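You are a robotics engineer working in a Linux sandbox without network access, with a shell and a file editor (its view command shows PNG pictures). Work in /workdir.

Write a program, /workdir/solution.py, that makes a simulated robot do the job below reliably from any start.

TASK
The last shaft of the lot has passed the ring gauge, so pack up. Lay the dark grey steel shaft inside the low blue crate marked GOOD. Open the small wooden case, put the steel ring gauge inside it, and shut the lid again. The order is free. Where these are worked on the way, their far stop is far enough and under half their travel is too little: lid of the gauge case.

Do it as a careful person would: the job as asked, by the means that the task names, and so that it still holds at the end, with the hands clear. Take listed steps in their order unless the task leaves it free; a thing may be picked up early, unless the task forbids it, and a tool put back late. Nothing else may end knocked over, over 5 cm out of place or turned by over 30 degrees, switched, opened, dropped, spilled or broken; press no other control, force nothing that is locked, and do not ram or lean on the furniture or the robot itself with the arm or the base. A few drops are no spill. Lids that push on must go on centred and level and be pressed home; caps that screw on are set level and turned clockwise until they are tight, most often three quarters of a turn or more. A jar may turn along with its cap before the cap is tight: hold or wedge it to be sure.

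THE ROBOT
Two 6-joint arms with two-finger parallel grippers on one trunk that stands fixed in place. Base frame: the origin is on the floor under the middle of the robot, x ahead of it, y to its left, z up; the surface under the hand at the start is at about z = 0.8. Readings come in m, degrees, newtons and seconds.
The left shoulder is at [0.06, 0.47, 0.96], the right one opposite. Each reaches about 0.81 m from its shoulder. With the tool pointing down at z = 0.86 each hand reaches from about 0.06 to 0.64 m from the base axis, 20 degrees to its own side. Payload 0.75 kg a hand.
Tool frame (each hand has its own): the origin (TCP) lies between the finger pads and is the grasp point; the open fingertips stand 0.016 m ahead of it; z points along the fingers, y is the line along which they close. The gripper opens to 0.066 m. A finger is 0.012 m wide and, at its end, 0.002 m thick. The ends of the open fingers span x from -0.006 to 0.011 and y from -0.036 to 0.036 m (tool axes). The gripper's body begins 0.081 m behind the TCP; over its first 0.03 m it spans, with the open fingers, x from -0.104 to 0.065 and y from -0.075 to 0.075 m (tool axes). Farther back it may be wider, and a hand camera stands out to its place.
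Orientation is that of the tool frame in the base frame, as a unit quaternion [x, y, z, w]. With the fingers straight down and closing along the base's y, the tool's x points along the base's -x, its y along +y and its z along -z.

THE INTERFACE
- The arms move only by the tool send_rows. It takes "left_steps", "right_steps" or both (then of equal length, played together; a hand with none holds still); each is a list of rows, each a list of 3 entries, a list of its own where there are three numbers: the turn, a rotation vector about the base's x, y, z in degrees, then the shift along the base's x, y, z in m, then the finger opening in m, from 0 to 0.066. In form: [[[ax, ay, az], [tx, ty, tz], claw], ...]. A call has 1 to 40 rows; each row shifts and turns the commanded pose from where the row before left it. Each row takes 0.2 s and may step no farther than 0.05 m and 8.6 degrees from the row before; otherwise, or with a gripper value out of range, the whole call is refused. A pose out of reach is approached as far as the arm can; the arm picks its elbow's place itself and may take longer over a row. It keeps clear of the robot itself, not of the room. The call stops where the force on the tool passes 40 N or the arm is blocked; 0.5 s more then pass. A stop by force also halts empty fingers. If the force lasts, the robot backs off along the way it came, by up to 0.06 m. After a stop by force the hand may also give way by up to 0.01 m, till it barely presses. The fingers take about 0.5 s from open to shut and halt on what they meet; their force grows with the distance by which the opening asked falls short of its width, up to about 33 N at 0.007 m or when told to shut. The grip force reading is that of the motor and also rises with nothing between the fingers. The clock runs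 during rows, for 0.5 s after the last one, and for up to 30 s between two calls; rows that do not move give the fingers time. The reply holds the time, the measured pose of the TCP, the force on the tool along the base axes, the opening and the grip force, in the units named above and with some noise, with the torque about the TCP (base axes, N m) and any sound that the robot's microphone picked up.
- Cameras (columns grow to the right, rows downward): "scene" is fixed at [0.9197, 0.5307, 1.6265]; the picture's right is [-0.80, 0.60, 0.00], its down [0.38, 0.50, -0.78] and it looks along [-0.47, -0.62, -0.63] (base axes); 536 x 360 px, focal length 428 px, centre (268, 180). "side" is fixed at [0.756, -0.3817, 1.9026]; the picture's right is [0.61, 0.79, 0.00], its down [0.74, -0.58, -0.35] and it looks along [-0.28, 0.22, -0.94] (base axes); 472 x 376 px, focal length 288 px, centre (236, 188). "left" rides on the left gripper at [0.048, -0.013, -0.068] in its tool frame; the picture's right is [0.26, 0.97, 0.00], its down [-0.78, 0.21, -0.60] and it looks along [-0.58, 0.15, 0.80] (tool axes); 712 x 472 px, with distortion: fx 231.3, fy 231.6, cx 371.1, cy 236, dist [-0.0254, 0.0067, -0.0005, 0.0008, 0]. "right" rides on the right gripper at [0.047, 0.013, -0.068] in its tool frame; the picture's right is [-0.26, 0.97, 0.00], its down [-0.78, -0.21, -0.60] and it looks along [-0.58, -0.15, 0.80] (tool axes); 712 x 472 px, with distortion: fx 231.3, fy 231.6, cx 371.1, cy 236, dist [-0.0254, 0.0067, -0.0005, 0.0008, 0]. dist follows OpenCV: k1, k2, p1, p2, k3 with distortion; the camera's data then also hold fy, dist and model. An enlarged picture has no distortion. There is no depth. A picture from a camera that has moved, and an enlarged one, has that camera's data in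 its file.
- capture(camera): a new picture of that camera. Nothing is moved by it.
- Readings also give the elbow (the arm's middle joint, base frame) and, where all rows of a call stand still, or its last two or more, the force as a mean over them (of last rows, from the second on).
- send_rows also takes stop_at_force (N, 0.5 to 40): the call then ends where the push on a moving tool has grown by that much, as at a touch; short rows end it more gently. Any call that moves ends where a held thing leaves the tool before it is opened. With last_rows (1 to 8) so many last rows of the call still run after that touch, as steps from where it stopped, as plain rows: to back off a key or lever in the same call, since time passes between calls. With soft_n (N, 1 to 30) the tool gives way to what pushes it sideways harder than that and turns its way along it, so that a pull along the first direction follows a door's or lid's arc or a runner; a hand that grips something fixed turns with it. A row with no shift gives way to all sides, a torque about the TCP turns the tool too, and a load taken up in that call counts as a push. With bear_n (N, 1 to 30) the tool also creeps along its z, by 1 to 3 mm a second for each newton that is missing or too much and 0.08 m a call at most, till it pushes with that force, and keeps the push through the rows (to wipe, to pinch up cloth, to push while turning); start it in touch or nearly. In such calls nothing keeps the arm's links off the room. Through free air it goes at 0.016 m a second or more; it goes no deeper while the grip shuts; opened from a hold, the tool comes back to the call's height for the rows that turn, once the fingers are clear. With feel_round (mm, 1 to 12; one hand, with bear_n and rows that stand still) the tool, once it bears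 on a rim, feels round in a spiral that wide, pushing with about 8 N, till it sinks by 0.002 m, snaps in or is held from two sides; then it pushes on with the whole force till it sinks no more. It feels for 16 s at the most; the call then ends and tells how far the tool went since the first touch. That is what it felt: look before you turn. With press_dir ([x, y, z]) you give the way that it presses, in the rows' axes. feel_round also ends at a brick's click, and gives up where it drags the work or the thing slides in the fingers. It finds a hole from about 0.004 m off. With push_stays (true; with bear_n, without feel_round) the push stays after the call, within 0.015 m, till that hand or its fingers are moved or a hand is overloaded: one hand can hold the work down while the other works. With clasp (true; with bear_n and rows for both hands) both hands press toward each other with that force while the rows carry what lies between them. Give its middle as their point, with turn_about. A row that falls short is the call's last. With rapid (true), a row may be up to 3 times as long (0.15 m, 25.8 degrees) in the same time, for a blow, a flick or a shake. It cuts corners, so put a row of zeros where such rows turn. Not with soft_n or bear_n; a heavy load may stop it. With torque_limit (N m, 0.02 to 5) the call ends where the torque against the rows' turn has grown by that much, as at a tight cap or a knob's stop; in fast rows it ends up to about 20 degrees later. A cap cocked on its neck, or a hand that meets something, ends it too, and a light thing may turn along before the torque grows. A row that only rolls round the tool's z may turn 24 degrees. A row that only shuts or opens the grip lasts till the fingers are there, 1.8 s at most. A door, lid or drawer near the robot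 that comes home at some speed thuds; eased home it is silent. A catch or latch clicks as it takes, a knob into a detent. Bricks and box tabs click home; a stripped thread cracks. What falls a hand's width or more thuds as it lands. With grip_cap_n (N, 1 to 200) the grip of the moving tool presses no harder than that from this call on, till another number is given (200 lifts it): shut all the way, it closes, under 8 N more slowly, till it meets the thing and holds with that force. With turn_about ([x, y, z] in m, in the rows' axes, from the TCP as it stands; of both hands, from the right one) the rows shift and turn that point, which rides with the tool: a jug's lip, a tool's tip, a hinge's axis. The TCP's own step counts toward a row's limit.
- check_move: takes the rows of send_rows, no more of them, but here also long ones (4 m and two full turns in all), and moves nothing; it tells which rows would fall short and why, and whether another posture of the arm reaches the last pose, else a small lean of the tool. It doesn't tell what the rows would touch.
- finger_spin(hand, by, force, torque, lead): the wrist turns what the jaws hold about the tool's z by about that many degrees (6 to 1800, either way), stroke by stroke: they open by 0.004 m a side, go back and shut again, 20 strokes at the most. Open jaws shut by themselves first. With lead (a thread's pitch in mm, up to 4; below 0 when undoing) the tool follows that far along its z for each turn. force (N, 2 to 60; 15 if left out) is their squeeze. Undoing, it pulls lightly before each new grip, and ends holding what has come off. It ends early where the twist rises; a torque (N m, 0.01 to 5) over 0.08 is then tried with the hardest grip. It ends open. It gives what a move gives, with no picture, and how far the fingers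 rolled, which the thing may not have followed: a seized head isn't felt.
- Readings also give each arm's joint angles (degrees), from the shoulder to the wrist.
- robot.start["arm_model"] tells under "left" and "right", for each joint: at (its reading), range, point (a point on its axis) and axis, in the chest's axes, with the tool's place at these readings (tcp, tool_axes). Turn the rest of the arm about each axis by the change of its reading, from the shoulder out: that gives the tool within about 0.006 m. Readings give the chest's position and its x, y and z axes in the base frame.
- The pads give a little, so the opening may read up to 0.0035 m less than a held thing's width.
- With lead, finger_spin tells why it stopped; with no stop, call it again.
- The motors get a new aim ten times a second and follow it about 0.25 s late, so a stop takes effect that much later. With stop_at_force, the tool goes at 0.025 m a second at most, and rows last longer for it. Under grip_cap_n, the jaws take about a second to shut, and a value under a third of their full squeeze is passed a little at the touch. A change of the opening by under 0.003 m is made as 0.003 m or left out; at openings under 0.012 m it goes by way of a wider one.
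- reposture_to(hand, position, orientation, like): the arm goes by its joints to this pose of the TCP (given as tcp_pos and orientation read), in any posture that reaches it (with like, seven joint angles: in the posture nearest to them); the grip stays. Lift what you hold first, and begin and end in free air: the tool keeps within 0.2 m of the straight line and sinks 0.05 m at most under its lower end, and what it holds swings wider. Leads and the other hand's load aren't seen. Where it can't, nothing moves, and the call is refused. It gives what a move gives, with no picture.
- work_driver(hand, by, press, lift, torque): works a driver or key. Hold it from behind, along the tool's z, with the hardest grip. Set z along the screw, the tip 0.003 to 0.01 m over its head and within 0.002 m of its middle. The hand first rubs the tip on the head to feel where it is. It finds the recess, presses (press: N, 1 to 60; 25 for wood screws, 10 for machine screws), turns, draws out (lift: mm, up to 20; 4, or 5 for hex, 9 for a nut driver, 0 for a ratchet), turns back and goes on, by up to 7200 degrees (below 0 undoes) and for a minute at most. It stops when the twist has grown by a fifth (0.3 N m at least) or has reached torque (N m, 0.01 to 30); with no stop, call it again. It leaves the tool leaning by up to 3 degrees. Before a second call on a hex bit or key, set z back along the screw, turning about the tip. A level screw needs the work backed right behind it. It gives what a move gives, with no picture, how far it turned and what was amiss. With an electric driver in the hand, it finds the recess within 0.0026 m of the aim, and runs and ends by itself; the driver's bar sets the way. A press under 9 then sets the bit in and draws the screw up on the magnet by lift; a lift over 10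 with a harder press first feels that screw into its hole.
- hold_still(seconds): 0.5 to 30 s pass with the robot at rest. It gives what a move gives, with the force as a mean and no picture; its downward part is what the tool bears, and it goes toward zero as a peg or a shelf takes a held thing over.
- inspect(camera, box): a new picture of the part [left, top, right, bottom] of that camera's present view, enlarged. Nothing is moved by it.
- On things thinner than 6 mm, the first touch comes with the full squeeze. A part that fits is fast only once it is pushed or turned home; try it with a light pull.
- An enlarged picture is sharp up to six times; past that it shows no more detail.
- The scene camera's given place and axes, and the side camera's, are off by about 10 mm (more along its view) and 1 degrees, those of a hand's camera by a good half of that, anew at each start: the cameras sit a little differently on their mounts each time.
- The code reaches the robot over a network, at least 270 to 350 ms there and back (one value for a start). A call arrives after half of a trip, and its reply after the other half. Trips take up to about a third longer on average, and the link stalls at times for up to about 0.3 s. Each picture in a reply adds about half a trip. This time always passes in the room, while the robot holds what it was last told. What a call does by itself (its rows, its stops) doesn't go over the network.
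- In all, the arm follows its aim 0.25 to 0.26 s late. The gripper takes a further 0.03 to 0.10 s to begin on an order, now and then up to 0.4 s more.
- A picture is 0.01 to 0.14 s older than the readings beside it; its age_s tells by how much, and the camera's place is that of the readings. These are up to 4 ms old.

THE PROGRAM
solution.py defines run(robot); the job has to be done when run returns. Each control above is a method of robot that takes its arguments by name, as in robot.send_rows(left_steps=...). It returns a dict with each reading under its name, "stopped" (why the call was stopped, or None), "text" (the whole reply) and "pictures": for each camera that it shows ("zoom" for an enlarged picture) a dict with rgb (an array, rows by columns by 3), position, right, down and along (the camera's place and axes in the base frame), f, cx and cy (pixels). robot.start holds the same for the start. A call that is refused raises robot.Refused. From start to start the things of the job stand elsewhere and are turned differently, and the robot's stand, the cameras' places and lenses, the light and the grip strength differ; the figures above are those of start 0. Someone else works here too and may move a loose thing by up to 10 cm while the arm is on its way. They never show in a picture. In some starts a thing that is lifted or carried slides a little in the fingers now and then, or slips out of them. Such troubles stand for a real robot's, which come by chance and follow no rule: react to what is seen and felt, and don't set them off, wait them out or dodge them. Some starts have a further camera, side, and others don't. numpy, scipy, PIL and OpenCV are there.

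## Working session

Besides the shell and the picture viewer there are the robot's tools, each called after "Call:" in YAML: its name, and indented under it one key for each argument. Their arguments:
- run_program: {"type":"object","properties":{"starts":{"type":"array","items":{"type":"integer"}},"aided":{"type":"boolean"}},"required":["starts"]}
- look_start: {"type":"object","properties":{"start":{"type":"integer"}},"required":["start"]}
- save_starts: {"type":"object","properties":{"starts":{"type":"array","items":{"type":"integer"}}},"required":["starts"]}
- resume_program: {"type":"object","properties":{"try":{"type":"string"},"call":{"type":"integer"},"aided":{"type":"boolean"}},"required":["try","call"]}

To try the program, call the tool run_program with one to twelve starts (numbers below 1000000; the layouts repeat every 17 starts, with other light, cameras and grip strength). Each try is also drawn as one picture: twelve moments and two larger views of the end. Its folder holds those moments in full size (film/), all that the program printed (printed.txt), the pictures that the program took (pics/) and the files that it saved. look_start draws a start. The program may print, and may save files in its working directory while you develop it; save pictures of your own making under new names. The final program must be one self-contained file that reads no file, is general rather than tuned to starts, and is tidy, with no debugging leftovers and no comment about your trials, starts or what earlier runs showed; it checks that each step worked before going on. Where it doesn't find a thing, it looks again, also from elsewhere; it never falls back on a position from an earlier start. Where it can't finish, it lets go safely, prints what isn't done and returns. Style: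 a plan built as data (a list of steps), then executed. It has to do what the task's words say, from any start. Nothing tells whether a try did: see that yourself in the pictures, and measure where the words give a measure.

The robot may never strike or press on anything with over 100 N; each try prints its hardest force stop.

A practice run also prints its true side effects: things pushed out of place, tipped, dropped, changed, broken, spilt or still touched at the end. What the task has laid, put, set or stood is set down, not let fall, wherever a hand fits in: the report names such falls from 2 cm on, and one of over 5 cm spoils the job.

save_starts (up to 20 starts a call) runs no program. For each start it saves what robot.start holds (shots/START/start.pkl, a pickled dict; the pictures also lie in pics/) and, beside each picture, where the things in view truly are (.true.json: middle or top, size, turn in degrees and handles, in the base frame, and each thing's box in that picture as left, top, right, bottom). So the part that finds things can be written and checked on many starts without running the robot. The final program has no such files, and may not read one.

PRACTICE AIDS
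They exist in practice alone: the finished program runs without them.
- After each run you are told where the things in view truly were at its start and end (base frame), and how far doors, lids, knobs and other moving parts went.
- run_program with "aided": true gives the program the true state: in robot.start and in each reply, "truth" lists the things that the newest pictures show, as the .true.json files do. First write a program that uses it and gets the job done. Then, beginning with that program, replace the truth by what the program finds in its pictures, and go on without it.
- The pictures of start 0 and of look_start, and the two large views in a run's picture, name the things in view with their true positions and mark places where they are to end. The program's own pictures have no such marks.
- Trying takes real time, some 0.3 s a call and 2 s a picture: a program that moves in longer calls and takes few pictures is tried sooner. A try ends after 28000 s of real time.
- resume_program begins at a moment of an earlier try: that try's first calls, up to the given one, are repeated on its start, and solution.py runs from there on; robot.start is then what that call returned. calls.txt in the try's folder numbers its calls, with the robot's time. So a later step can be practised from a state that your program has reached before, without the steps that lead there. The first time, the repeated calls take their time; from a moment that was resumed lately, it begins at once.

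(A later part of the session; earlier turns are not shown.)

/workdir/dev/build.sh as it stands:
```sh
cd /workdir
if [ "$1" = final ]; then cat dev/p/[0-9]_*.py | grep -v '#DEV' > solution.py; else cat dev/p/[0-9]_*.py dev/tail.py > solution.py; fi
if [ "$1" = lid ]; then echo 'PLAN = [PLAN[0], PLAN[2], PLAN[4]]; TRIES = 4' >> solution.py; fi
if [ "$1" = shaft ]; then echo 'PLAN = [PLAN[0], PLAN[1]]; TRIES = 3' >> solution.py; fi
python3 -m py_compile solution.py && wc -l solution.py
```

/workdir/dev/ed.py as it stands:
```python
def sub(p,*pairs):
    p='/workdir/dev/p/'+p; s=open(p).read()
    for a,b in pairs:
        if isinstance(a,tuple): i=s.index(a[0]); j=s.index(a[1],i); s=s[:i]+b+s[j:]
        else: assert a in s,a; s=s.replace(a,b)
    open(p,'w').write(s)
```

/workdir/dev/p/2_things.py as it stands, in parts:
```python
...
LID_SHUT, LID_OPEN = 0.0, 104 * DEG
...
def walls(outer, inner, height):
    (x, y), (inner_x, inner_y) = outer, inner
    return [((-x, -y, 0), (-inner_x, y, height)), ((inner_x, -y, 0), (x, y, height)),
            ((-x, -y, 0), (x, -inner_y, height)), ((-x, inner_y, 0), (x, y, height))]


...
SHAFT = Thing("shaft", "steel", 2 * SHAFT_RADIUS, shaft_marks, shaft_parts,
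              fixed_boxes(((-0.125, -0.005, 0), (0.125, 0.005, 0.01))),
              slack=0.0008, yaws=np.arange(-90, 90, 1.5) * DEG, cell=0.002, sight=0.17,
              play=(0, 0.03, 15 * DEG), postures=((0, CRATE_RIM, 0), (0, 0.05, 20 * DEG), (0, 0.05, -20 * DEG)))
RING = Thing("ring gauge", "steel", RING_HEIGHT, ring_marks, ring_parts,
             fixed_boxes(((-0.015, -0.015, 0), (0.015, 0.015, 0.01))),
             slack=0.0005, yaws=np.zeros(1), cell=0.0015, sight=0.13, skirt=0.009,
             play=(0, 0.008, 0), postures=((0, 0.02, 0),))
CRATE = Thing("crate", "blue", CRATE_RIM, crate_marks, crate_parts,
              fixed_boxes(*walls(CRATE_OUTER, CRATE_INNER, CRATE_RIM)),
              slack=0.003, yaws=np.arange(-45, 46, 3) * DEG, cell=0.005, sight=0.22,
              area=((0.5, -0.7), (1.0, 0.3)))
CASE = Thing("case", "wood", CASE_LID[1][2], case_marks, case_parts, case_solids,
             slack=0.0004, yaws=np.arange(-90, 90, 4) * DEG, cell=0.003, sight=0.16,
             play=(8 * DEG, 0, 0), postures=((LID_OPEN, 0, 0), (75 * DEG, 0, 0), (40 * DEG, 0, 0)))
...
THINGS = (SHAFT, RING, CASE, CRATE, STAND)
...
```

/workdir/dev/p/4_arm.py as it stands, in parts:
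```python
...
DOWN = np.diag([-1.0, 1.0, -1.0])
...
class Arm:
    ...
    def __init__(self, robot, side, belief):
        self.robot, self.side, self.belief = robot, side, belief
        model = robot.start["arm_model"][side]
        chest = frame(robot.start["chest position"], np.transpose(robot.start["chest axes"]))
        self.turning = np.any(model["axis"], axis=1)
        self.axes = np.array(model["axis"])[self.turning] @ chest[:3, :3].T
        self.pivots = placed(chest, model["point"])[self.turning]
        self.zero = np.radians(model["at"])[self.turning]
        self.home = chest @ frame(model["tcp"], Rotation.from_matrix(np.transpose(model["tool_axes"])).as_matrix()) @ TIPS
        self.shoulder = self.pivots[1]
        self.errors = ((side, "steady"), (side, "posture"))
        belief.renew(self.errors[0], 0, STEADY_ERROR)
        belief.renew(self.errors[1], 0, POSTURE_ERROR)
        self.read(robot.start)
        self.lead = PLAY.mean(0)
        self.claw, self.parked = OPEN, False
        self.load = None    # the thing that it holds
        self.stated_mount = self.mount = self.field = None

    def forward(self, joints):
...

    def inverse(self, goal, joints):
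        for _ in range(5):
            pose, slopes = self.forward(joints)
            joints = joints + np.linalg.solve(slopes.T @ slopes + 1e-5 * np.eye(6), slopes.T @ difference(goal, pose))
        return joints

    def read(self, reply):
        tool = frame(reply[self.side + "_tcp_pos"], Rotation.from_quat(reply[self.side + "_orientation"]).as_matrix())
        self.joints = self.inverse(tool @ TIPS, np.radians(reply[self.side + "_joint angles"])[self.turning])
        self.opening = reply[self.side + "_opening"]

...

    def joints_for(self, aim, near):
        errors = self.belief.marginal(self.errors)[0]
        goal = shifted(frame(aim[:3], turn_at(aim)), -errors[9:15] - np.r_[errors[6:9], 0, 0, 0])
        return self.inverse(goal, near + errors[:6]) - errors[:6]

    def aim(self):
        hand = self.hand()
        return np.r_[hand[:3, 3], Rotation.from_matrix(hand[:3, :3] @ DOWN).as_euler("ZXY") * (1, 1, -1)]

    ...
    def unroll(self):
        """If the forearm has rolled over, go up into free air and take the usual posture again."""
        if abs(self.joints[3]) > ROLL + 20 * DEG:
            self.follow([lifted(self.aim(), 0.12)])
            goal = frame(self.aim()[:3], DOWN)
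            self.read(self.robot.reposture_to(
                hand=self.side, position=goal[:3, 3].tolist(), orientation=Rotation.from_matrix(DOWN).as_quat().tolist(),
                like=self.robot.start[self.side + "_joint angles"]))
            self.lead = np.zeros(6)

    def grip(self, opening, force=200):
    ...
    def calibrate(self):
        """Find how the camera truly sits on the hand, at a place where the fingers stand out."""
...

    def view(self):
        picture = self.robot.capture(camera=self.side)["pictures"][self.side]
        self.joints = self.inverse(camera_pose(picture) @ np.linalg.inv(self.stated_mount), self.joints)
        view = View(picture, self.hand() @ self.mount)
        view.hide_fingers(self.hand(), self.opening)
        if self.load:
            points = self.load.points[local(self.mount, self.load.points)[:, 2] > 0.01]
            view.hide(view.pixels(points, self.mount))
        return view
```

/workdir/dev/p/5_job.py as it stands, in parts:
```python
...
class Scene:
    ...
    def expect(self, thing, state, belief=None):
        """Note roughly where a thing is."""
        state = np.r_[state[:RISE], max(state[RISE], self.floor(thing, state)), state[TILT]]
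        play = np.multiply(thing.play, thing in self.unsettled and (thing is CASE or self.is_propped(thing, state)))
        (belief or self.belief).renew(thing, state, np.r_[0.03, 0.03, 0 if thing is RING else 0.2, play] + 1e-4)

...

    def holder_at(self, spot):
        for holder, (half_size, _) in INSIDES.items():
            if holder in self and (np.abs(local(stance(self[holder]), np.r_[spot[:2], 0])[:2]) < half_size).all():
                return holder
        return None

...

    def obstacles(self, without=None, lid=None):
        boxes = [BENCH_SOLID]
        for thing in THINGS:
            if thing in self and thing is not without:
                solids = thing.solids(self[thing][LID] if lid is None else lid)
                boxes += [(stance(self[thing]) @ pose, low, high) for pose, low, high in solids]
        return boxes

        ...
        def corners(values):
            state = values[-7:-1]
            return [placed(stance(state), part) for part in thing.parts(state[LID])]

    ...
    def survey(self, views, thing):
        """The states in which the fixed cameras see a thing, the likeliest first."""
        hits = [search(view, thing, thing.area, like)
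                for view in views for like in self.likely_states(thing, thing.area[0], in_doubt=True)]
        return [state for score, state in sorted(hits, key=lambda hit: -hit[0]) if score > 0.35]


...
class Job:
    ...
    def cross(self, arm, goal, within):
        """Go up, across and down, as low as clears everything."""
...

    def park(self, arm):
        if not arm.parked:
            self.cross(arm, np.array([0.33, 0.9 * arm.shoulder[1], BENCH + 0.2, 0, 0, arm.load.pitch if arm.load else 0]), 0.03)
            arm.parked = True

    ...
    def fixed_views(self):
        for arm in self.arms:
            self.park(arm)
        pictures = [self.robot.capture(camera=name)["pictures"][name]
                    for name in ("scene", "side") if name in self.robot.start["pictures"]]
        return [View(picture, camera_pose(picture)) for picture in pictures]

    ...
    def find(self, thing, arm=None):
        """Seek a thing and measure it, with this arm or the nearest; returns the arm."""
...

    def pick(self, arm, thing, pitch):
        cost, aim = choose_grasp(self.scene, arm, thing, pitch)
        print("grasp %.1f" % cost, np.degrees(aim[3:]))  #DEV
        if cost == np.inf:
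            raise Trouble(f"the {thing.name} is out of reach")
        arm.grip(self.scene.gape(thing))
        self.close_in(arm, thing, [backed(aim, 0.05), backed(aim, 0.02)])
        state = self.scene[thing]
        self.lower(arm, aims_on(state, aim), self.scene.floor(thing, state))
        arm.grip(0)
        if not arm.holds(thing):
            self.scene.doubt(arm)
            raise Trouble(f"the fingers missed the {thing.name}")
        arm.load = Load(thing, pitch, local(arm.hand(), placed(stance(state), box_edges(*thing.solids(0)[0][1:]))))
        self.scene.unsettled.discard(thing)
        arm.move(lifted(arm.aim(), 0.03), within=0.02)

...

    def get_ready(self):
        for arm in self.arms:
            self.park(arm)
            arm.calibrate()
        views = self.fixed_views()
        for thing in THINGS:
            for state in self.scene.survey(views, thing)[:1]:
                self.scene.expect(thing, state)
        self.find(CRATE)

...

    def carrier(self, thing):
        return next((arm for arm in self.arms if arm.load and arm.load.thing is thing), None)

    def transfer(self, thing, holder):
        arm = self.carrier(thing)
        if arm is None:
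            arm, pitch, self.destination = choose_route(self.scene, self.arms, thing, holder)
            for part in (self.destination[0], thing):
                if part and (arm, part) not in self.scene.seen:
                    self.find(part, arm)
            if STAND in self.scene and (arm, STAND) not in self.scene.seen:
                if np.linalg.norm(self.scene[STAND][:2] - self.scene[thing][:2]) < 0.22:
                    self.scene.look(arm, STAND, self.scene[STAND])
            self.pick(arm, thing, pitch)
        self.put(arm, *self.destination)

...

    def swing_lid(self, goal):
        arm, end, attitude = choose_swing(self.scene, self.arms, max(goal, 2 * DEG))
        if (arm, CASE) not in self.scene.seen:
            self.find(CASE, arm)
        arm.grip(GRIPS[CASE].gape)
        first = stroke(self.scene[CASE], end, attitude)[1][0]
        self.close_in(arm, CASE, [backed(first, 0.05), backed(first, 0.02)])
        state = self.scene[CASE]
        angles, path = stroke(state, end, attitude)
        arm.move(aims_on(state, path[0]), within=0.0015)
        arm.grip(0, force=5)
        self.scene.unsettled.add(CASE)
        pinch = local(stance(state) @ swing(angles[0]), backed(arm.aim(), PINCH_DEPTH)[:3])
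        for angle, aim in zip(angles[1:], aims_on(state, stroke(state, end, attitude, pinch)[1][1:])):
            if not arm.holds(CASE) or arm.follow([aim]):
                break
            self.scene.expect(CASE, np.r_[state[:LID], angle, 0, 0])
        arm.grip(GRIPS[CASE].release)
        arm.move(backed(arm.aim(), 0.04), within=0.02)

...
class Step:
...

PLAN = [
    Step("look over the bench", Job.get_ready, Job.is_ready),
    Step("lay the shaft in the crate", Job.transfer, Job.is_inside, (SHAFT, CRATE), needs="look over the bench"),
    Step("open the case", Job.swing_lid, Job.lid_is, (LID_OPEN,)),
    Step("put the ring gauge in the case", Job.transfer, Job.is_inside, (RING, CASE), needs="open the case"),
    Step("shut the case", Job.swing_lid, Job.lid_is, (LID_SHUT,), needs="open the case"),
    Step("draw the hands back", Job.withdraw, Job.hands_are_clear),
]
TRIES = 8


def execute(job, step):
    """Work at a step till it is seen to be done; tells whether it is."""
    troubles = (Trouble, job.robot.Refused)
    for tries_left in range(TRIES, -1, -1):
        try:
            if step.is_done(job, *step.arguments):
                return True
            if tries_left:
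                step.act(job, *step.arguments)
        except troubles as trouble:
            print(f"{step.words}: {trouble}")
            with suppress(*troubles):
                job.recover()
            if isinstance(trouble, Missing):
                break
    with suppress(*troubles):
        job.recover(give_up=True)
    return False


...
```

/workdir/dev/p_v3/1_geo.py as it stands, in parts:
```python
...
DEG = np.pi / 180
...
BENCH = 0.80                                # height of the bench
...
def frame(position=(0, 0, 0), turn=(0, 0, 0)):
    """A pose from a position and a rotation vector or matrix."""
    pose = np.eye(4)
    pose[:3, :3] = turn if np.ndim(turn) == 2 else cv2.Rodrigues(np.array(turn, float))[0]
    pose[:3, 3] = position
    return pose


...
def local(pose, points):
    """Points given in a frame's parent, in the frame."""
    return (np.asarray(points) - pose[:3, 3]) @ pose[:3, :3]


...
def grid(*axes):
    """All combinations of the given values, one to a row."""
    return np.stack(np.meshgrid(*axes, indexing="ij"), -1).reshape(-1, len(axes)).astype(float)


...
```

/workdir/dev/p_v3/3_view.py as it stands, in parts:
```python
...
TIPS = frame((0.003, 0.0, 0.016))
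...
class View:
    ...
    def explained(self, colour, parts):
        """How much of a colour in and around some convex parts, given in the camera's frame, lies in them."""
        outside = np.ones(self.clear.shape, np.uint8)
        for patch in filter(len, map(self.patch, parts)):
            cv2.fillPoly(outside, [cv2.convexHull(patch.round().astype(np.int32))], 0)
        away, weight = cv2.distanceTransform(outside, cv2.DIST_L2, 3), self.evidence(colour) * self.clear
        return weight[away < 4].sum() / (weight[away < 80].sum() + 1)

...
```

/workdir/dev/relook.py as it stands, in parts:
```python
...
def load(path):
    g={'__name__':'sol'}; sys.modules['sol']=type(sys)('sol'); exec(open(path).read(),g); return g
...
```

```bash
cd /workdir; cat /tmp/r2.txt | cut -c1-175
```

```text
100 cr80,-20 ca43,18,-165 | sh38,-4 r p45 3.5 > cr 15.2 | l>104(2.3) l>2(2.3) | ri44,5 l p-10 0.5 > ca 0.3 |
101 cr73,-20 ca34,29,33 | sh34,-3 r p35 2.0 > cr 4.9 | l>104(0.9) l>2(0.8) | ri31,14 l p15 0.6 > ca 0.7 |
102 cr73,-32 ca39,22,-73 | sh34,-3 r p25 1.0 > cr 2.7 | l>104(0.9) l>2(0.8) | ri40,7 l p-10 0.2 > ca 0.2 |
103 cr78,-32 ca37,4,130 | sh42,-20 r p25 1.1 > cr 8.6 | l>76(6.1) l>104(3.5) l>83(6.3) l>2(2.3) | ri36,-15 r p-20 0.7 > ca 4.3 |
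104 cr78,-20 ca44,16,-135 | sh35,-3 r p45 3.4 > cr 10.9 | l>104(1.1) l>2(1.1) | ri49,-4 l p35 2.4 > ca 2.1 |
105 cr73,-37 ca30,11,-77 | sh39,-18 r p20 0.6 > cr 2.4 | l>104(1.8) l>2(1.5) | ri38,-11 r p25 1.0 > ca 1.4 |
106 cr78,-20 ca35,13,-13 | sh32,-11 r p40 3.0 > cr 12.0 | l>104(1.5) l>2(1.2) | ri36,-2 l p15 0.4 > ca 0.7 |
107 cr73,-37 ca33,11,85 | sh40,-22 r p10 0.3 > cr 2.9 | l>104(2.0) l>2(2.0) | ri47,-14 r p-10 0.3 > RELAY 3.0 |
108 cr73,-20 ca40,18,-54 | sh32,-9 r p15 0.4 > cr 7.7 | l>104(2.4) l>2(2.4) | ri44,7 l p-10 0.4 > ca 0.2 |
109 cr78,-27 ca43,21,-61 | sh36,-10 r p40 2.7 > cr 7.4 | l>104(2.2) l>2(2.0) | ri41,5 l p-10 0.3 > ca 0.2 |
110 cr78,-20 ca41,37,1 | sh34,-17 r p45 3.5 > cr 10.9 | l>104(0.8) l>2(0.8) | ri45,3 l p-20 0.9 > ca 0.6 |
111 cr73,-32 ca30,15,57 | sh35,-14 r p25 1.0 > cr 2.7 | l>104(0.9) l>2(0.9) | ri47,-12 r p-10 0.3 > RELAY 2.5 |
112 cr73,-32 ca44,21,-174 | sh30,-19 r p10 0.2 > cr 3.6 | l>104(2.3) l>2(2.3) | ri45,9 l p-10 0.3 > ca 0.4 |
113 cr73,-32 ca34,2,81 | sh39,-22 r p25 1.2 > cr 2.7 | l>104(5.7) r>83(5.0) l>2(1.6) | ri45,-7 r p25 2.2 > RELAY 5.0 |
114 cr73,-37 ca37,20,-141 | sh28,-17 r p10 0.2 > cr 2.9 | l>104(0.9) l>2(0.8) | ri35,-8 l p25 1.0 > ca 1.1 |
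115 cr78,-37 ca42,12,116 | sh37,-22 r p30 1.6 > cr 6.2 | l>90(5.4) l>104(1.2) l>76(5.7) l>2(0.6) | ri35,-10 l p30 1.8 > ca 1.5 |
116 cr73,-32 ca37,25,162 | sh34,-19 r p10 0.2 > cr 3.6 | l>104(1.4) l>2(1.1) | ri35,11 l p-10 0.2 > ca 0.5 |
117 cr73,-20 ca30,25,-50 | sh35,-18 r p35 2.5 > cr 4.9 | l>104(0.8) l>2(0.8) | ri44,10 l p-10 0.3 > ca 0.2 |
118 cr73,-20 ca36,22,39 | sh35,5 r p40 5.5 > cr 4.3 | l>104(0.9) l>2(0.8) | ri36,-7 l p20 1.0 > ca 0.8 |
119 cr73,-20 ca42,30,-128 | sh32,2 r p35 2.1 > cr 4.9 | l>104(0.9) l>2(0.8) | ri46,10 l p-10 0.3 > ca 0.3 |
120 cr73,-20 ca28,17,55 | sh37,6 r p35 2.0 > cr 4.9 | l>104(0.9) l>2(0.9) | ri47,-7 l p35 2.8 > ca 2.1 |
121 cr73,-37 ca35,4,-169 | sh26,-14 r p10 0.2 > cr 2.9 | l>104(3.6) l>2(3.7) | ri36,-8 r p15 0.4 > ca 0.9 |
122 cr80,-20 ca35,20,-105 | sh31,3 l p20 0.7 > RELAY 1.8 | l>104(0.9) l>2(0.8) | ri50,-3 l p35 2.1 > ca 2.2 |
123 cr73,-37 ca28,5,-114 | sh30,-11 r p10 0.3 > cr 2.9 | l>104(2.1) l>2(1.9) | ri46,-16 r p15 0.4 > ca 0.5 |
124 cr80,-37 ca41,14,89 | sh38,-20 r p35 2.1 > cr 7.9 | l>104(3.1) l>2(3.1) | ri33,-24 r p0 0.0 > RELAY 2.5 |
125 cr73,-20 ca37,20,-115 | sh32,-16 r p20 0.6 > cr 7.4 | l>104(0.9) l>2(0.8) | ri45,-3 l p25 1.4 > ca 1.2 |
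126 cr73,-32 ca37,13,144 | sh31,-27 r p10 0.2 > cr 3.6 | l>90(4.7) l>104(0.5) l>76(4.8) l>2(0.6) | ri37,-8 l p25 1.9 > ca 1.0 |
127 cr78,-32 ca34,10,148 | sh40,-21 r p30 1.7 > cr 7.6 | l>104(3.9) l>2(3.8) | ri36,-4 l p40 5.5 > ca 2.5 |
128 cr78,-37 ca39,9,-35 | sh41,-18 r p30 1.6 > cr 6.2 | l>104(3.9) l>2(4.0) | ri24,3 l p-10 0.2 > ca 1.0 |
```

```bash
cd /workdir; for f in dev/p/*.py; do awk -v f=$f 'length>120 && !/#DEV/{print f":"NR": "length": "$0}' $f; done; python3 -m pyflakes --version; python3 -m flake8 --version; python3 -m pylint --version
```

```text
dev/p/4_arm.py:137: 122:         self.home = chest @ frame(model["tcp"], Rotation.from_matrix(np.transpose(model["tool_axes"])).as_matrix()) @ TIPS
dev/p/4_arm.py:223: 125:         lengths = np.linalg.norm(change[:3]) / 0.045, np.linalg.norm(change[3:]) / (8 * DEG), abs(end - start)[2] / (6 * DEG)
dev/p/4_arm.py:271: 121:                 hand=self.side, position=goal[:3, 3].tolist(), orientation=Rotation.from_matrix(DOWN).as_quat().tolist(),
dev/p/5_job.py:85: 122:             share *= view.explained(thing.colour, [local(arm.hand(values) @ arm.mount, part) for part in corners(values)])
dev/p/5_job.py:268: 125:     turns = grid(state[:1], state[1:2], [BENCH], azimuth + np.radians([0, -30, 30, -60, 60]), [0], np.arange(0, 60, 4) * DEG)
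dev/p/5_job.py:303: 128:             self.cross(arm, np.array([0.33, 0.9 * arm.shoulder[1], BENCH + 0.2, 0, 0, arm.load.pitch if arm.load else 0]), 0.03)
python3.13: No module named pyflakes
python3.13: No module named flake8
python3.13: No module named pylint
```

```bash
cd /workdir; cat > /tmp/e2.py <<'EOF'
exec(open('/workdir/dev/ed.py').read())
sub('4_arm.py',
 ('''        self.home = chest @ frame(model["tcp"], Rotation.from_matrix(np.transpose(model["tool_axes"])).as_matrix()) @ TIPS
''','''        tool_axes = Rotation.from_matrix(np.transpose(model["tool_axes"])).as_matrix()
        self.home = chest @ frame(model["tcp"], tool_axes) @ TIPS
'''),
 ('''        lengths = np.linalg.norm(change[:3]) / 0.045, np.linalg.norm(change[3:]) / (8 * DEG), abs(end - start)[2] / (6 * DEG)
        count = int(max(lengths)) + 1
''','''        shift, turn, elbow = np.linalg.norm(change[:3]), np.linalg.norm(change[3:]), abs(end - start)[2]
        count = int(max(shift / 0.045, turn / (8 * DEG), elbow / (6 * DEG))) + 1
'''),
 ('''            goal = frame(self.aim()[:3], DOWN)
            self.read(self.robot.reposture_to(
                hand=self.side, position=goal[:3, 3].tolist(), orientation=Rotation.from_matrix(DOWN).as_quat().tolist(),
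                like=self.robot.start[self.side + "_joint angles"]))
''','''            self.read(self.robot.reposture_to(
                hand=self.side, position=self.aim()[:3].tolist(),
                orientation=Rotation.from_matrix(DOWN).as_quat().tolist(),
                like=self.robot.start[self.side + "_joint angles"]))
'''),
 ('''        self.stated_mount = self.mount = self.field = None
''','''        self.stated_mount = self.mount = None   # the camera's pose on the hand: as read, and in truth
        self.field = None   # what the camera sees past the open fingers
'''),
 ('''    def inverse(self, goal, joints):
''','''    def inverse(self, goal, joints):
        """The joint angles near the given ones that put the hand at a goal."""
'''),
 ('''    def joints_for(self, aim, near):
''','''    def joints_for(self, aim, near):
        """What the joints read when the hand truly is at an aim."""
'''),
 ('''    def view(self):
''','''    def view(self):
        """A new picture from the hand's camera, without the fingers and their load."""
'''),
)
sub('5_job.py',
 ('''            share *= view.explained(thing.colour, [local(arm.hand(values) @ arm.mount, part) for part in corners(values)])
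''','''            camera = arm.hand(values) @ arm.mount
            share *= view.explained(thing.colour, [local(camera, part) for part in corners(values)])
'''),
 ('''    turns = grid(state[:1], state[1:2], [BENCH], azimuth + np.radians([0, -30, 30, -60, 60]), [0], np.arange(0, 60, 4) * DEG)
''','''    yaws, pitches = azimuth + np.radians([0, -30, 30, -60, 60]), np.arange(0, 60, 4) * DEG
    turns = grid(state[:1], state[1:2], [BENCH], yaws, [0], pitches)
'''),
 ('''            self.cross(arm, np.array([0.33, 0.9 * arm.shoulder[1], BENCH + 0.2, 0, 0, arm.load.pitch if arm.load else 0]), 0.03)
''','''            pitch = arm.load.pitch if arm.load else 0
            self.cross(arm, np.array([0.33, 0.9 * arm.shoulder[1], BENCH + 0.2, 0, 0, pitch]), 0.03)
'''),
 ('''    def park(self, arm):
''','''    def park(self, arm):
        """Take a hand to its own side, out of the way of the other hand and the fixed cameras."""
'''),
 ('''    def holder_at(self, spot):
''','''    def holder_at(self, spot):
        """The crate or the case, if the spot lies within its walls."""
'''),
 ('''    def obstacles(self, without=None, lid=None):
''','''    def obstacles(self, without=None, lid=None):
        """The boxes to keep clear of, but for one thing's, and with the lid at its own or another angle."""
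'''),
 (("    def get_ready(self):", "    def carrier("), '''    def set_up(self):
        for arm in self.arms:
            self.park(arm)
            arm.calibrate()

    def is_set_up(self):
        return all(arm.field for arm in self.arms)

    def look_around(self):
        views = self.fixed_views()
        for thing in THINGS:
            for state in self.scene.survey(views, thing)[:1]:
                self.scene.expect(thing, state)
        self.find(CRATE)

    def knows_the_crate(self):
        return any(thing is CRATE for _, thing in self.scene.seen)

'''),
 ('''    def transfer(self, thing, holder):
''','''    def transfer(self, thing, holder):
        """Take a thing into its holder, or else to a place from where that can be done."""
'''),
 ('''    def swing_lid(self, goal):
''','''    def swing_lid(self, goal):
        """Pinch the tab and lead the lid toward a goal, as far as one stroke goes."""
'''),
 ('''    def pick(self, arm, thing, pitch):
''','''    def pick(self, arm, thing, pitch):
        """Grasp a thing and lift it a little."""
'''),
 (("PLAN = [", "TRIES = 8"), '''PLAN = [
    Step("set up the cameras", Job.set_up, Job.is_set_up),
    Step("look over the bench", Job.look_around, Job.knows_the_crate, needs="set up the cameras"),
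    Step("lay the shaft in the crate", Job.transfer, Job.is_inside, (SHAFT, CRATE), needs="look over the bench"),
    Step("open the case", Job.swing_lid, Job.lid_is, (LID_OPEN,), needs="set up the cameras"),
    Step("put the ring gauge in the case", Job.transfer, Job.is_inside, (RING, CASE), needs="open the case"),
    Step("shut the case", Job.swing_lid, Job.lid_is, (LID_SHUT,), needs="open the case"),
    Step("draw the hands back", Job.withdraw, Job.hands_are_clear),
]
'''),
 ("    troubles = (Trouble, job.robot.Refused)\n", "    troubles = (Trouble, job.robot.Refused, ValueError, cv2.error)  # the last two: a fit that has gone astray\n"),
)
EOF
python3 /tmp/e2.py; sed -i 's/PLAN = \[PLAN\[0\], PLAN\[2\], PLAN\[4\]\]/PLAN = [PLAN[0], PLAN[1], PLAN[3], PLAN[5]]/; s/PLAN = \[PLAN\[0\], PLAN\[1\]\];/PLAN = PLAN[:3];/' dev/build.sh; bash dev/build.sh; for f in dev/p/*.py; do awk -v f=$f 'length>120 && !/#DEV/{print f":"NR": "length": "$0}' $f; done; cat dev/s.sh
```

```text
1475 solution.py
# s.sh rundirs : key lines of the logs
for d in "$@"; do echo "== $d"; grep -E "^(STEP|INJECT|route|swing|berth|grasp|cpu|Not|All|Trace|[a-z ]+: )|MOVED|STOP|!|Error" $d/out.txt | grep -v "force on the tool changed" | cut -c1-170 | sed 's/  */ /g; s/^STEP /\n/' | tr '\n' '|' | sed 's/||/\n/g'; echo; done
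```

Call:
run_program:
  starts: [340,341,342,343,344,345,346,347,348]
  aided: true

```text
start 340: the program ran to its end; ended at 290 s after 113 calls; force stops 0; side effects: none; picture: runs/030_start340/film.png
truly, at the start (base frame, m): dark steel shaft middle [0.363, -0.212, 0.805], turned 70.0 degrees; crate for good shafts top [0.73, -0.27, 0.814], turned -90.0 degrees; lid of the gauge case middle [0.286, 0.155, 0.824], turned to -0.0 degrees (shut 0.0, open 105.0); 10 mm GO ring gauge middle [0.437, -0.021, 0.805], turned 125.0 degrees; gauge case top [0.286, 0.154, 0.806], turned 160.0 degrees; wooden gauge case middle [0.286, 0.154, 0.81], turned 160.0 degrees; dial arm middle [0.588, 0.066, 0.925], turned to -0.0 degrees (shut 0.0, open 100.0); dial plunger middle [0.575, 0.07, 0.874], slid to -0.0 (shut 0.0, open 0.008)
truly, at the end (base frame, m): dark steel shaft middle [0.693, -0.267, 0.819], turned -50.0 degrees; crate for good shafts top [0.73, -0.27, 0.814], turned -90.0 degrees; lid of the gauge case middle [0.289, 0.153, 0.824], turned to -0.0 degrees (shut 0.0, open 105.0); 10 mm GO ring gauge middle [0.289, 0.155, 0.811], turned 78.0 degrees; gauge case top [0.288, 0.152, 0.806], turned 158.0 degrees; wooden gauge case middle [0.288, 0.152, 0.81], turned 158.0 degrees; reject crate middle [0.62, -0.59, 0.837], turned -90.0 degrees; steel shaft middle [0.651, 0.494, 0.805], turned 180.0 degrees; steel shaft middle [0.647, 0.525, 0.805], turned 180.0 degrees; steel shaft middle [0.66, 0.504, 0.805], turned 180.0 degrees; steel shaft middle [0.648, 0.545, 0.805], turned 180.0 degrees; steel shaft middle [0.647, 0.556, 0.805], turned 180.0 degrees; red-marked steel shaft middle [0.662, 0.515, 0.805], turned 180.0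 degrees; steel shaft middle [0.662, 0.535, 0.805], turned 180.0 degrees; yellow-marked steel shaft middle [0.657, 0.565, 0.805], turned 180.0 degrees
truly, parts that move: lid of the gauge case turns from 0 (shut) to 105 (open) degrees: -0 at the start, -0 to 105 on the way, -0 at the end; dial arm turns from 0 (shut) to 100 (open) degrees: -0 at the start, -0 to -0 on the way, -0 at the end; dial plunger slides from 0 (shut) to 8 (open) mm: -0 at the start, -0 to -0 on the way, -0 at the end; dial needle turns from 0 (shut) to 576 (open) degrees: -0.1 at the start, -0.1 to -0.1 on the way, -0.1 at the end; sliding jaw of the caliper slides from 0 (shut) to 130 (open) mm: 20 at the start, 20 to 20 on the way, 20 at the end

start 341: the program ran to its end; ended at 239 s after 105 calls; force stops 0; side effects: none; picture: runs/030_start341/film.png
truly, at the start (base frame, m): dark steel shaft middle [0.4, -0.077, 0.805], turned -57.0 degrees; crate for good shafts top [0.783, -0.318, 0.814], turned 88.0 degrees; lid of the gauge case middle [0.443, 0.23, 0.824], turned to -0.0 degrees (shut 0.0, open 105.0); 10 mm GO ring gauge middle [0.415, 0.085, 0.805], turned 143.0 degrees; gauge case top [0.442, 0.23, 0.806], turned 96.0 degrees; wooden gauge case middle [0.442, 0.23, 0.81], turned 96.0 degrees; dial arm middle [0.588, 0.016, 0.925], turned to -0.0 degrees (shut 0.0, open 100.0); dial plunger middle [0.575, 0.02, 0.874], slid to -0.0 (shut 0.0, open 0.008)
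truly, at the end (base frame, m): dark steel shaft middle [0.759, -0.337, 0.819], turned -142.0 degrees; crate for good shafts top [0.783, -0.318, 0.814], turned 88.0 degrees; lid of the gauge case middle [0.439, 0.234, 0.824], turned to -0.0 degrees (shut 0.0, open 105.0); 10 mm GO ring gauge middle [0.441, 0.234, 0.811], turned -92.0 degrees; gauge case top [0.438, 0.234, 0.806], turned 96.0 degrees; wooden gauge case middle [0.438, 0.234, 0.81], turned 96.0 degrees; steel shaft middle [0.608, -0.311, 0.819], turned 88.0 degrees; steel shaft middle [0.618, -0.312, 0.819], turned 88.0 degrees; steel shaft middle [0.628, -0.312, 0.819], turned 88.0 degrees; steel shaft middle [0.647, 0.475, 0.805], turned 180.0 degrees; steel shaft middle [0.651, 0.444, 0.805], turned 180.0 degrees; steel shaft middle [0.648, 0.495, 0.805], turned 180.0 degrees; steel shaft middle [0.647, 0.506, 0.805], turned 180.0 degrees; steel shaft middle [0.659, 0.454, 0.805], turned 180.0 degrees; red-marked steel shaft middle [0.662, 0.465, 0.805], turned 180.0 degrees; steel shaft middle [0.662, 0.485, 0.805], turned 180.0 degrees
truly, parts that move: lid of the gauge case turns from 0 (shut) to 105 (open) degrees: -0 at the start, -0 to 105 on the way, -0 at the end; dial arm turns from 0 (shut) to 100 (open) degrees: -0 at the start, -0 to -0 on the way, -0 at the end; dial plunger slides from 0 (shut) to 8 (open) mm: -0 at the start, -0 to -0 on the way, -0 at the end; right bench drawer slides from 0 (shut) to 340 (open) mm: 0 at the start, 0 to 0 on the way, 0 at the end; dial needle turns from 0 (shut) to 576 (open) degrees: -0.1 at the start, -0.1 to -0.1 on the way, -0.1 at the end; digital scale tare button slides from 0 (shut) to 2 (open) mm: -0 at the start, -0 to -0 on the way, -0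 at the end; sliding jaw of the caliper slides from 0 (shut) to 130 (open) mm: 20 at the start, 20 to 20 on the way, 20 at the end

start 342: the program ran to its end; ended at 281 s after 110 calls; force stops 0; side effects: none; picture: runs/030_start342/film.png
truly, at the start (base frame, m): dark steel shaft middle [0.39, -0.239, 0.805], turned 15.0 degrees; crate for good shafts top [0.78, -0.32, 0.814], turned -90.0 degrees; lid of the gauge case middle [0.329, 0.037, 0.824], turned to -0.0 degrees (shut 0.0, open 105.0); 10 mm GO ring gauge middle [0.493, -0.163, 0.805], turned -97.0 degrees; gauge case top [0.328, 0.037, 0.806], turned 83.0 degrees; wooden gauge case middle [0.328, 0.037, 0.81], turned 83.0 degrees; dial needle middle [0.614, 0.02, 0.931], turned to -0.1 degrees (shut 0.0, open 576.0); dial arm middle [0.638, 0.016, 0.925], turned to -0.0 degrees (shut 0.0, open 100.0); dial plunger middle [0.625, 0.02, 0.874], slid to -0.0 (shut 0.0, open 0.008)
truly, at the end (base frame, m): dark steel shaft middle [0.756, -0.336, 0.819], turned -39.0 degrees; crate for good shafts top [0.78, -0.32, 0.814], turned -90.0 degrees; lid of the gauge case middle [0.325, 0.038, 0.824], turned to -0.0 degrees (shut 0.0, open 105.0); 10 mm GO ring gauge middle [0.325, 0.04, 0.811], turned 95.0 degrees; gauge case top [0.324, 0.038, 0.806], turned 83.0 degrees; right bench drawer middle [0.443, -0.48, 0.652], slid to 0.0 (shut 0.0, open 0.34); steel shaft middle [0.697, 0.475, 0.805], turned 180.0 degrees; steel shaft middle [0.701, 0.444, 0.805], turned -180.0 degrees; steel shaft middle [0.698, 0.496, 0.805], turned -180.0 degrees; steel shaft middle [0.697, 0.506, 0.805], turned -180.0 degrees; steel shaft middle [0.709, 0.454, 0.805], turned -180.0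 degrees; wooden gauge case middle [0.324, 0.038, 0.81], turned 83.0 degrees; reject crate middle [0.67, -0.64, 0.837], turned -90.0 degrees; red-marked steel shaft middle [0.712, 0.465, 0.805], turned -180.0 degrees
truly, parts that move: lid of the gauge case turns from 0 (shut) to 105 (open) degrees: -0 at the start, -0 to 105 on the way, -0 at the end; dial needle turns from 0 (shut) to 576 (open) degrees: -0.1 at the start, -0.1 to -0.1 on the way, -0.1 at the end; dial arm turns from 0 (shut) to 100 (open) degrees: -0 at the start, -0 to -0 on the way, -0 at the end; dial plunger slides from 0 (shut) to 8 (open) mm: -0 at the start, -0 to -0 on the way, -0 at the end; right bench drawer slides from 0 (shut) to 340 (open) mm: 0 at the start, 0 to 0 on the way, 0 at the end; digital scale tare button slides from 0 (shut) to 2 (open) mm: -0 at the start, -0 to -0 on the way, -0 at the end; sliding jaw of the caliper slides from 0 (shut) to 130 (open) mm: 20 at the start, 20 to 20 on the way, 20 at the end

start 343: the program ran to its end; ended at 282 s after 110 calls; force stops 0; side effects: none; picture: runs/030_start343/film.png
truly, at the start (base frame, m): dark steel shaft middle [0.433, -0.277, 0.805], turned -141.0 degrees; crate for good shafts top [0.78, -0.37, 0.814], turned -90.0 degrees; lid of the gauge case middle [0.359, 0.191, 0.824], turned to -0.0 degrees (shut 0.0, open 105.0); 10 mm GO ring gauge middle [0.532, -0.02, 0.805], turned -58.0 degrees; gauge case top [0.36, 0.191, 0.806], turned -72.0 degrees; wooden gauge case middle [0.36, 0.191, 0.81], turned -72.0 degrees; dial arm middle [0.638, -0.034, 0.925], turned to -0.0 degrees (shut 0.0, open 100.0); dial plunger middle [0.625, -0.03, 0.874], slid to -0.0 (shut 0.0, open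 0.008)
truly, at the end (base frame, m): dark steel shaft middle [0.752, -0.376, 0.819], turned 135.0 degrees; crate for good shafts top [0.78, -0.37, 0.814], turned -90.0 degrees; lid of the gauge case middle [0.361, 0.186, 0.824], turned to -0.0 degrees (shut 0.0, open 105.0); 10 mm GO ring gauge middle [0.356, 0.184, 0.811], turned 7.0 degrees; gauge case top [0.361, 0.187, 0.806], turned -71.0 degrees; wooden gauge case middle [0.361, 0.187, 0.81], turned -71.0 degrees; right bench drawer middle [0.443, -0.53, 0.652], slid to 0.0 (shut 0.0, open 0.34); steel shaft middle [0.697, 0.425, 0.805], turned 180.0 degrees; steel shaft middle [0.697, 0.456, 0.805], turned -180.0 degrees; steel shaft middle [0.698, 0.446, 0.805], turned -180.0 degrees; steel shaft middle [0.701, 0.394, 0.805], turned -180.0 degrees; yellow-marked steel shaft middle [0.707, 0.465, 0.805], turned 180.0 degrees; steel shaft middle [0.709, 0.404, 0.805], turned -180.0 degrees; red-marked steel shaft middle [0.712, 0.415, 0.805], turned -180.0 degrees; steel shaft middle [0.712, 0.436, 0.805], turned -180.0 degrees
truly, parts that move: lid of the gauge case turns from 0 (shut) to 105 (open) degrees: -0 at the start, -0 to 105 on the way, -0 at the end; dial arm turns from 0 (shut) to 100 (open) degrees: -0 at the start, -0 to -0 on the way, -0 at the end; dial plunger slides from 0 (shut) to 8 (open) mm: -0 at the start, -0 to -0 on the way, -0 at the end; left bench drawer slides from 0 (shut) to 340 (open) mm: 0 at the start, 0 to 0 on the way, 0 at the end; right bench drawer slides from 0 (shut) to 340 (open) mm: 0 at the start, 0 to 0 on the way, 0 at the end; dial needle turns from 0 (shut) to 576 (open) degrees: -0.1 at the start, -0.1 to -0.1 on the way, -0.1 at the end; sliding jaw of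 the caliper slides from 0 (shut) to 130 (open) mm: 20 at the start, 20 to 20 on the way, 20 at the end

start 344: the program ran to its end; ended at 263 s after 108 calls; force stops 0; side effects: none; picture: runs/030_start344/film.png
truly, at the start (base frame, m): dark steel shaft middle [0.308, -0.141, 0.805], turned -94.0 degrees; crate for good shafts top [0.73, -0.27, 0.814], turned -90.0 degrees; lid of the gauge case middle [0.319, 0.116, 0.824], turned to -0.0 degrees (shut 0.0, open 105.0); 10 mm GO ring gauge middle [0.476, -0.024, 0.805], turned -79.0 degrees; gauge case top [0.319, 0.117, 0.806], turned -31.0 degrees; wooden gauge case middle [0.319, 0.117, 0.81], turned -31.0 degrees; dial needle middle [0.564, 0.07, 0.931], turned to -0.1 degrees (shut 0.0, open 576.0); dial arm middle [0.588, 0.066, 0.925], turned to -0.0 degrees (shut 0.0, open 100.0); dial plunger middle [0.575, 0.07, 0.874], slid to -0.0 (shut 0.0, open 0.008)
truly, at the end (base frame, m): dark steel shaft middle [0.694, -0.267, 0.819], turned 130.0 degrees; crate for good shafts top [0.73, -0.27, 0.814], turned -90.0 degrees; lid of the gauge case middle [0.323, 0.113, 0.824], turned to -0.0 degrees (shut 0.0, open 105.0); 10 mm GO ring gauge middle [0.318, 0.108, 0.811], turned -72.0 degrees; gauge case top [0.323, 0.114, 0.806], turned -32.0 degrees; wooden gauge case middle [0.323, 0.114, 0.81], turned -32.0 degrees; steel shaft middle [0.651, 0.494, 0.805], turned 180.0 degrees; right bench drawer middle [0.392, -0.43, 0.652], slid to 0.0 (shut 0.0, open 0.34); reject crate middle [0.62, -0.59, 0.837], turned -90.0 degrees; steel shaft middle [0.647, 0.525, 0.805], turned 180.0 degrees; steel shaft middle [0.66, 0.504, 0.805], turned 180.0 degrees; steel shaft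 middle [0.648, 0.545, 0.805], turned 180.0 degrees; red-marked steel shaft middle [0.662, 0.515, 0.805], turned 180.0 degrees; steel shaft middle [0.647, 0.556, 0.805], turned 180.0 degrees; steel shaft middle [0.662, 0.535, 0.805], turned 180.0 degrees; yellow-marked steel shaft middle [0.657, 0.565, 0.805], turned 180.0 degrees
truly, parts that move: lid of the gauge case turns from 0 (shut) to 105 (open) degrees: -0 at the start, -0 to 105 on the way, -0 at the end; dial needle turns from 0 (shut) to 576 (open) degrees: -0.1 at the start, -0.1 to -0.1 on the way, -0.1 at the end; dial arm turns from 0 (shut) to 100 (open) degrees: -0 at the start, -0 to -0 on the way, -0 at the end; dial plunger slides from 0 (shut) to 8 (open) mm: -0 at the start, -0 to -0 on the way, -0 at the end; right bench drawer slides from 0 (shut) to 340 (open) mm: 0 at the start, 0 to 0 on the way, 0 at the end; sliding jaw of the caliper slides from 0 (shut) to 130 (open) mm: 20 at the start, 20 to 20 on the way, 20 at the end

start 345: the program ran to its end; ended at 297 s after 138 calls; force stops 0; side effects: none; picture: runs/030_start345/film.png
truly, at the start (base frame, m): dark steel shaft middle [0.329, -0.269, 0.805], turned 32.0 degrees; crate for good shafts top [0.73, -0.32, 0.814], turned -90.0 degrees; lid of the gauge case middle [0.434, 0.074, 0.824], turned to -0.0 degrees (shut 0.0, open 105.0); 10 mm GO ring gauge middle [0.353, -0.147, 0.805], turned -68.0 degrees; gauge case top [0.435, 0.073, 0.806], turned -136.0 degrees; wooden gauge case middle [0.435, 0.073, 0.81], turned -136.0 degrees; dial needle middle [0.564, 0.02, 0.931], turned to -0.1 degrees (shut 0.0, open 576.0); dial arm middle [0.588, 0.016, 0.925], turned to -0.0 degrees (shut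 0.0, open 100.0); dial plunger middle [0.575, 0.02, 0.874], slid to -0.0 (shut 0.0, open 0.008)
truly, at the end (base frame, m): dark steel shaft middle [0.692, -0.314, 0.819], turned -50.0 degrees; crate for good shafts top [0.73, -0.32, 0.814], turned -90.0 degrees; lid of the gauge case middle [0.43, 0.075, 0.824], turned to -0.0 degrees (shut 0.0, open 105.0); 10 mm GO ring gauge middle [0.428, 0.079, 0.811], turned -56.0 degrees; gauge case top [0.431, 0.075, 0.806], turned -136.0 degrees; steel shaft middle [0.651, 0.444, 0.805], turned -180.0 degrees; steel shaft middle [0.647, 0.475, 0.805], turned 180.0 degrees; steel shaft middle [0.648, 0.496, 0.805], turned -180.0 degrees; steel shaft middle [0.647, 0.506, 0.805], turned -180.0 degrees; steel shaft middle [0.659, 0.454, 0.805], turned -180.0 degrees; red-marked steel shaft middle [0.662, 0.465, 0.805], turned -180.0 degrees; steel shaft middle [0.662, 0.486, 0.805], turned -180.0 degrees; reject crate middle [0.62, -0.64, 0.837], turned -90.0 degrees; yellow-marked steel shaft middle [0.657, 0.515, 0.805], turned 180.0 degrees; wooden gauge case middle [0.431, 0.075, 0.81], turned -136.0 degrees
truly, parts that move: lid of the gauge case turns from 0 (shut) to 105 (open) degrees: -0 at the start, -0 to 105 on the way, -0 at the end; dial needle turns from 0 (shut) to 576 (open) degrees: -0.1 at the start, -0.1 to -0.1 on the way, -0.1 at the end; dial arm turns from 0 (shut) to 100 (open) degrees: -0 at the start, -0 to -0 on the way, -0 at the end; dial plunger slides from 0 (shut) to 8 (open) mm: -0 at the start, -0 to -0 on the way, -0 at the end; sliding jaw of the caliper slides from 0 (shut) to 130 (open) mm: 20 at the start, 20 to 20 on the way, 20 at the end

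start 346: the program ran to its end; ended at 263 s after 110 calls; force stops 0; side effects: none; picture: runs/030_start346/film.png
truly, at the start (base frame, m): dark steel shaft middle [0.266, -0.088, 0.805], turned 72.0 degrees; crate for good shafts top [0.73, -0.37, 0.814], turned -90.0 degrees; lid of the gauge case middle [0.345, 0.173, 0.824], turned to -0.0 degrees (shut 0.0, open 105.0); 10 mm GO ring gauge middle [0.415, -0.075, 0.805], turned -18.0 degrees; gauge case top [0.344, 0.173, 0.806], turned 55.0 degrees; dial needle middle [0.564, -0.03, 0.931], turned to -0.1 degrees (shut 0.0, open 576.0); dial arm middle [0.588, -0.034, 0.925], turned to -0.0 degrees (shut 0.0, open 100.0); dial plunger middle [0.575, -0.03, 0.874], slid to -0.0 (shut 0.0, open 0.008); wooden gauge case middle [0.344, 0.173, 0.81], turned 55.0 degrees
truly, at the end (base frame, m): dark steel shaft middle [0.695, -0.377, 0.819], turned 49.0 degrees; crate for good shafts top [0.73, -0.37, 0.814], turned -90.0 degrees; lid of the gauge case middle [0.344, 0.176, 0.824], turned to -0.0 degrees (shut 0.0, open 105.0); 10 mm GO ring gauge middle [0.352, 0.173, 0.811], turned -155.0 degrees; gauge case top [0.343, 0.176, 0.806], turned 56.0 degrees; wooden gauge case middle [0.343, 0.176, 0.81], turned 56.0 degrees; steel shaft middle [0.647, 0.425, 0.805], turned 180.0 degrees; steel shaft middle [0.647, 0.456, 0.805], turned -180.0 degrees; steel shaft middle [0.648, 0.446, 0.805], turned -180.0 degrees; steel shaft middle [0.651, 0.394, 0.805], turned -180.0 degrees; yellow-marked steel shaft middle [0.657, 0.465, 0.805], turned 180.0 degrees; steel shaft middle [0.659, 0.404, 0.805], turned -180.0 degrees; red-marked steel shaft middle [0.662, 0.415, 0.805], turned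 -180.0 degrees; steel shaft middle [0.662, 0.436, 0.805], turned -180.0 degrees; reject crate middle [0.62, -0.69, 0.837], turned -90.0 degrees
truly, parts that move: lid of the gauge case turns from 0 (shut) to 105 (open) degrees: -0 at the start, -0 to 105 on the way, -0 at the end; dial needle turns from 0 (shut) to 576 (open) degrees: -0.1 at the start, -0.1 to -0.1 on the way, -0.1 at the end; dial arm turns from 0 (shut) to 100 (open) degrees: -0 at the start, -0 to -0 on the way, -0 at the end; dial plunger slides from 0 (shut) to 8 (open) mm: -0 at the start, -0 to -0 on the way, -0 at the end; sliding jaw of the caliper slides from 0 (shut) to 130 (open) mm: 20 at the start, 20 to 20 on the way, 20 at the end; right bench drawer slides from 0 (shut) to 340 (open) mm: 0 at the start, 0 to 0 on the way, 0 at the end

start 347: the program ran to its end; ended at 256 s after 111 calls; force stops 0; side effects: none; picture: runs/030_start347/film.png
truly, at the start (base frame, m): dark steel shaft middle [0.371, -0.177, 0.805], turned 11.0 degrees; crate for good shafts top [0.73, -0.32, 0.814], turned -90.0 degrees; lid of the gauge case middle [0.284, 0.086, 0.824], turned to -0.0 degrees (shut 0.0, open 105.0); 10 mm GO ring gauge middle [0.416, -0.022, 0.805], turned -73.0 degrees; gauge case top [0.284, 0.087, 0.806], turned -16.0 degrees; wooden gauge case middle [0.284, 0.087, 0.81], turned -16.0 degrees; dial arm middle [0.588, 0.016, 0.925], turned to -0.0 degrees (shut 0.0, open 100.0); dial plunger middle [0.575, 0.02, 0.874], slid to -0.0 (shut 0.0, open 0.008)
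truly, at the end (base frame, m): dark steel shaft middle [0.694, -0.326, 0.819], turned 50.0 degrees; crate for good shafts top [0.73, -0.32, 0.814], turned -90.0 degrees; lid of the gauge case middle [0.287, 0.09, 0.824], turned to -0.0 degrees (shut 0.0, open 105.0); 10 mm GO ring gauge middle [0.284, 0.081, 0.811], turned -51.0 degrees; gauge case top [0.287, 0.091, 0.806], turned -17.0 degrees; steel shaft middle [0.647, 0.475, 0.805], turned 180.0 degrees; steel shaft middle [0.651, 0.444, 0.805], turned 180.0 degrees; steel shaft middle [0.648, 0.495, 0.805], turned 180.0 degrees; steel shaft middle [0.647, 0.506, 0.805], turned 180.0 degrees; steel shaft middle [0.659, 0.454, 0.805], turned 180.0 degrees; red-marked steel shaft middle [0.662, 0.465, 0.805], turned 180.0 degrees; steel shaft middle [0.662, 0.485, 0.805], turned 180.0 degrees; yellow-marked steel shaft middle [0.657, 0.515, 0.805], turned 180.0 degrees; wooden gauge case middle [0.287, 0.091, 0.81], turned -17.0 degrees; reject crate middle [0.62, -0.64, 0.837], turned -90.0 degrees
truly, parts that move: lid of the gauge case turns from 0 (shut) to 105 (open) degrees: -0 at the start, -0 to 105 on the way, -0 at the end; dial arm turns from 0 (shut) to 100 (open) degrees: -0 at the start, -0 to -0 on the way, -0 at the end; dial plunger slides from 0 (shut) to 8 (open) mm: -0 at the start, -0 to -0 on the way, -0 at the end; dial needle turns from 0 (shut) to 576 (open) degrees: -0.1 at the start, -0.1 to -0.1 on the way, -0.1 at the end; right bench drawer slides from 0 (shut) to 340 (open) mm: 0 at the start, 0 to 0 on the way, 0 at the end; sliding jaw of the caliper slides from 0 (shut) to 130 (open) mm: 20 at the start, 20 to 20 on the way, 20 at the end

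start 348: the program ran to its end; ended at 265 s after 112 calls; force stops 0; side effects: none; picture: runs/030_start348/film.png
truly, at the start (base frame, m): dark steel shaft middle [0.285, -0.216, 0.805], turned 77.0 degrees; crate for good shafts top [0.73, -0.37, 0.814], turned -90.0 degrees; lid of the gauge case middle [0.361, 0.132, 0.824], turned to -0.0 degrees (shut 0.0, open 105.0); 10 mm GO ring gauge middle [0.407, -0.09, 0.805], turned -106.0 degrees; gauge case top [0.361, 0.133, 0.806], turned -16.0 degrees; wooden gauge case middle [0.361, 0.133, 0.81], turned -16.0 degrees; dial arm middle [0.588, -0.034, 0.925], turned to -0.0 degrees (shut 0.0, open 100.0); dial plunger middle [0.575, -0.03, 0.874], slid to -0.0 (shut 0.0, open 0.008)
truly, at the end (base frame, m): dark steel shaft middle [0.692, -0.367, 0.819], turned -50.0 degrees; crate for good shafts top [0.73, -0.37, 0.814], turned -90.0 degrees; lid of the gauge case middle [0.363, 0.133, 0.824], turned to -0.0 degrees (shut 0.0, open 105.0); 10 mm GO ring gauge middle [0.362, 0.127, 0.811], turned 27.0 degrees; gauge case top [0.364, 0.134, 0.806], turned -16.0 degrees; wooden gauge case middle [0.364, 0.134, 0.81], turned -16.0 degrees; steel shaft middle [0.647, 0.425, 0.805], turned 180.0 degrees; steel shaft middle [0.647, 0.456, 0.805], turned -180.0 degrees; steel shaft middle [0.648, 0.446, 0.805], turned -180.0 degrees; steel shaft middle [0.651, 0.394, 0.805], turned -180.0 degrees; yellow-marked steel shaft middle [0.657, 0.465, 0.805], turned 180.0 degrees; steel shaft middle [0.659, 0.404, 0.805], turned -180.0 degrees; red-marked steel shaft middle [0.662, 0.415, 0.805], turned -180.0 degrees; steel shaft middle [0.662, 0.436, 0.805], turned -180.0 degrees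; reject crate middle [0.62, -0.69, 0.837], turned -90.0 degrees; crate for good shafts middle [0.73, -0.37, 0.837], turned -90.0 degrees
truly, parts that move: lid of the gauge case turns from 0 (shut) to 105 (open) degrees: -0 at the start, -0 to 105 on the way, -0 at the end; dial arm turns from 0 (shut) to 100 (open) degrees: -0 at the start, -0 to -0 on the way, -0 at the end; dial plunger slides from 0 (shut) to 8 (open) mm: -0 at the start, -0 to -0 on the way, -0 at the end; right bench drawer slides from 0 (shut) to 340 (open) mm: 0 at the start, 0 to 0 on the way, 0 at the end; dial needle turns from 0 (shut) to 576 (open) degrees: -0.1 at the start, -0.1 to -0.1 on the way, -0.1 at the end; sliding jaw of the caliper slides from 0 (shut) to 130 (open) mm: 20 at the start, 20 to 20 on the way, 20 at the end
```

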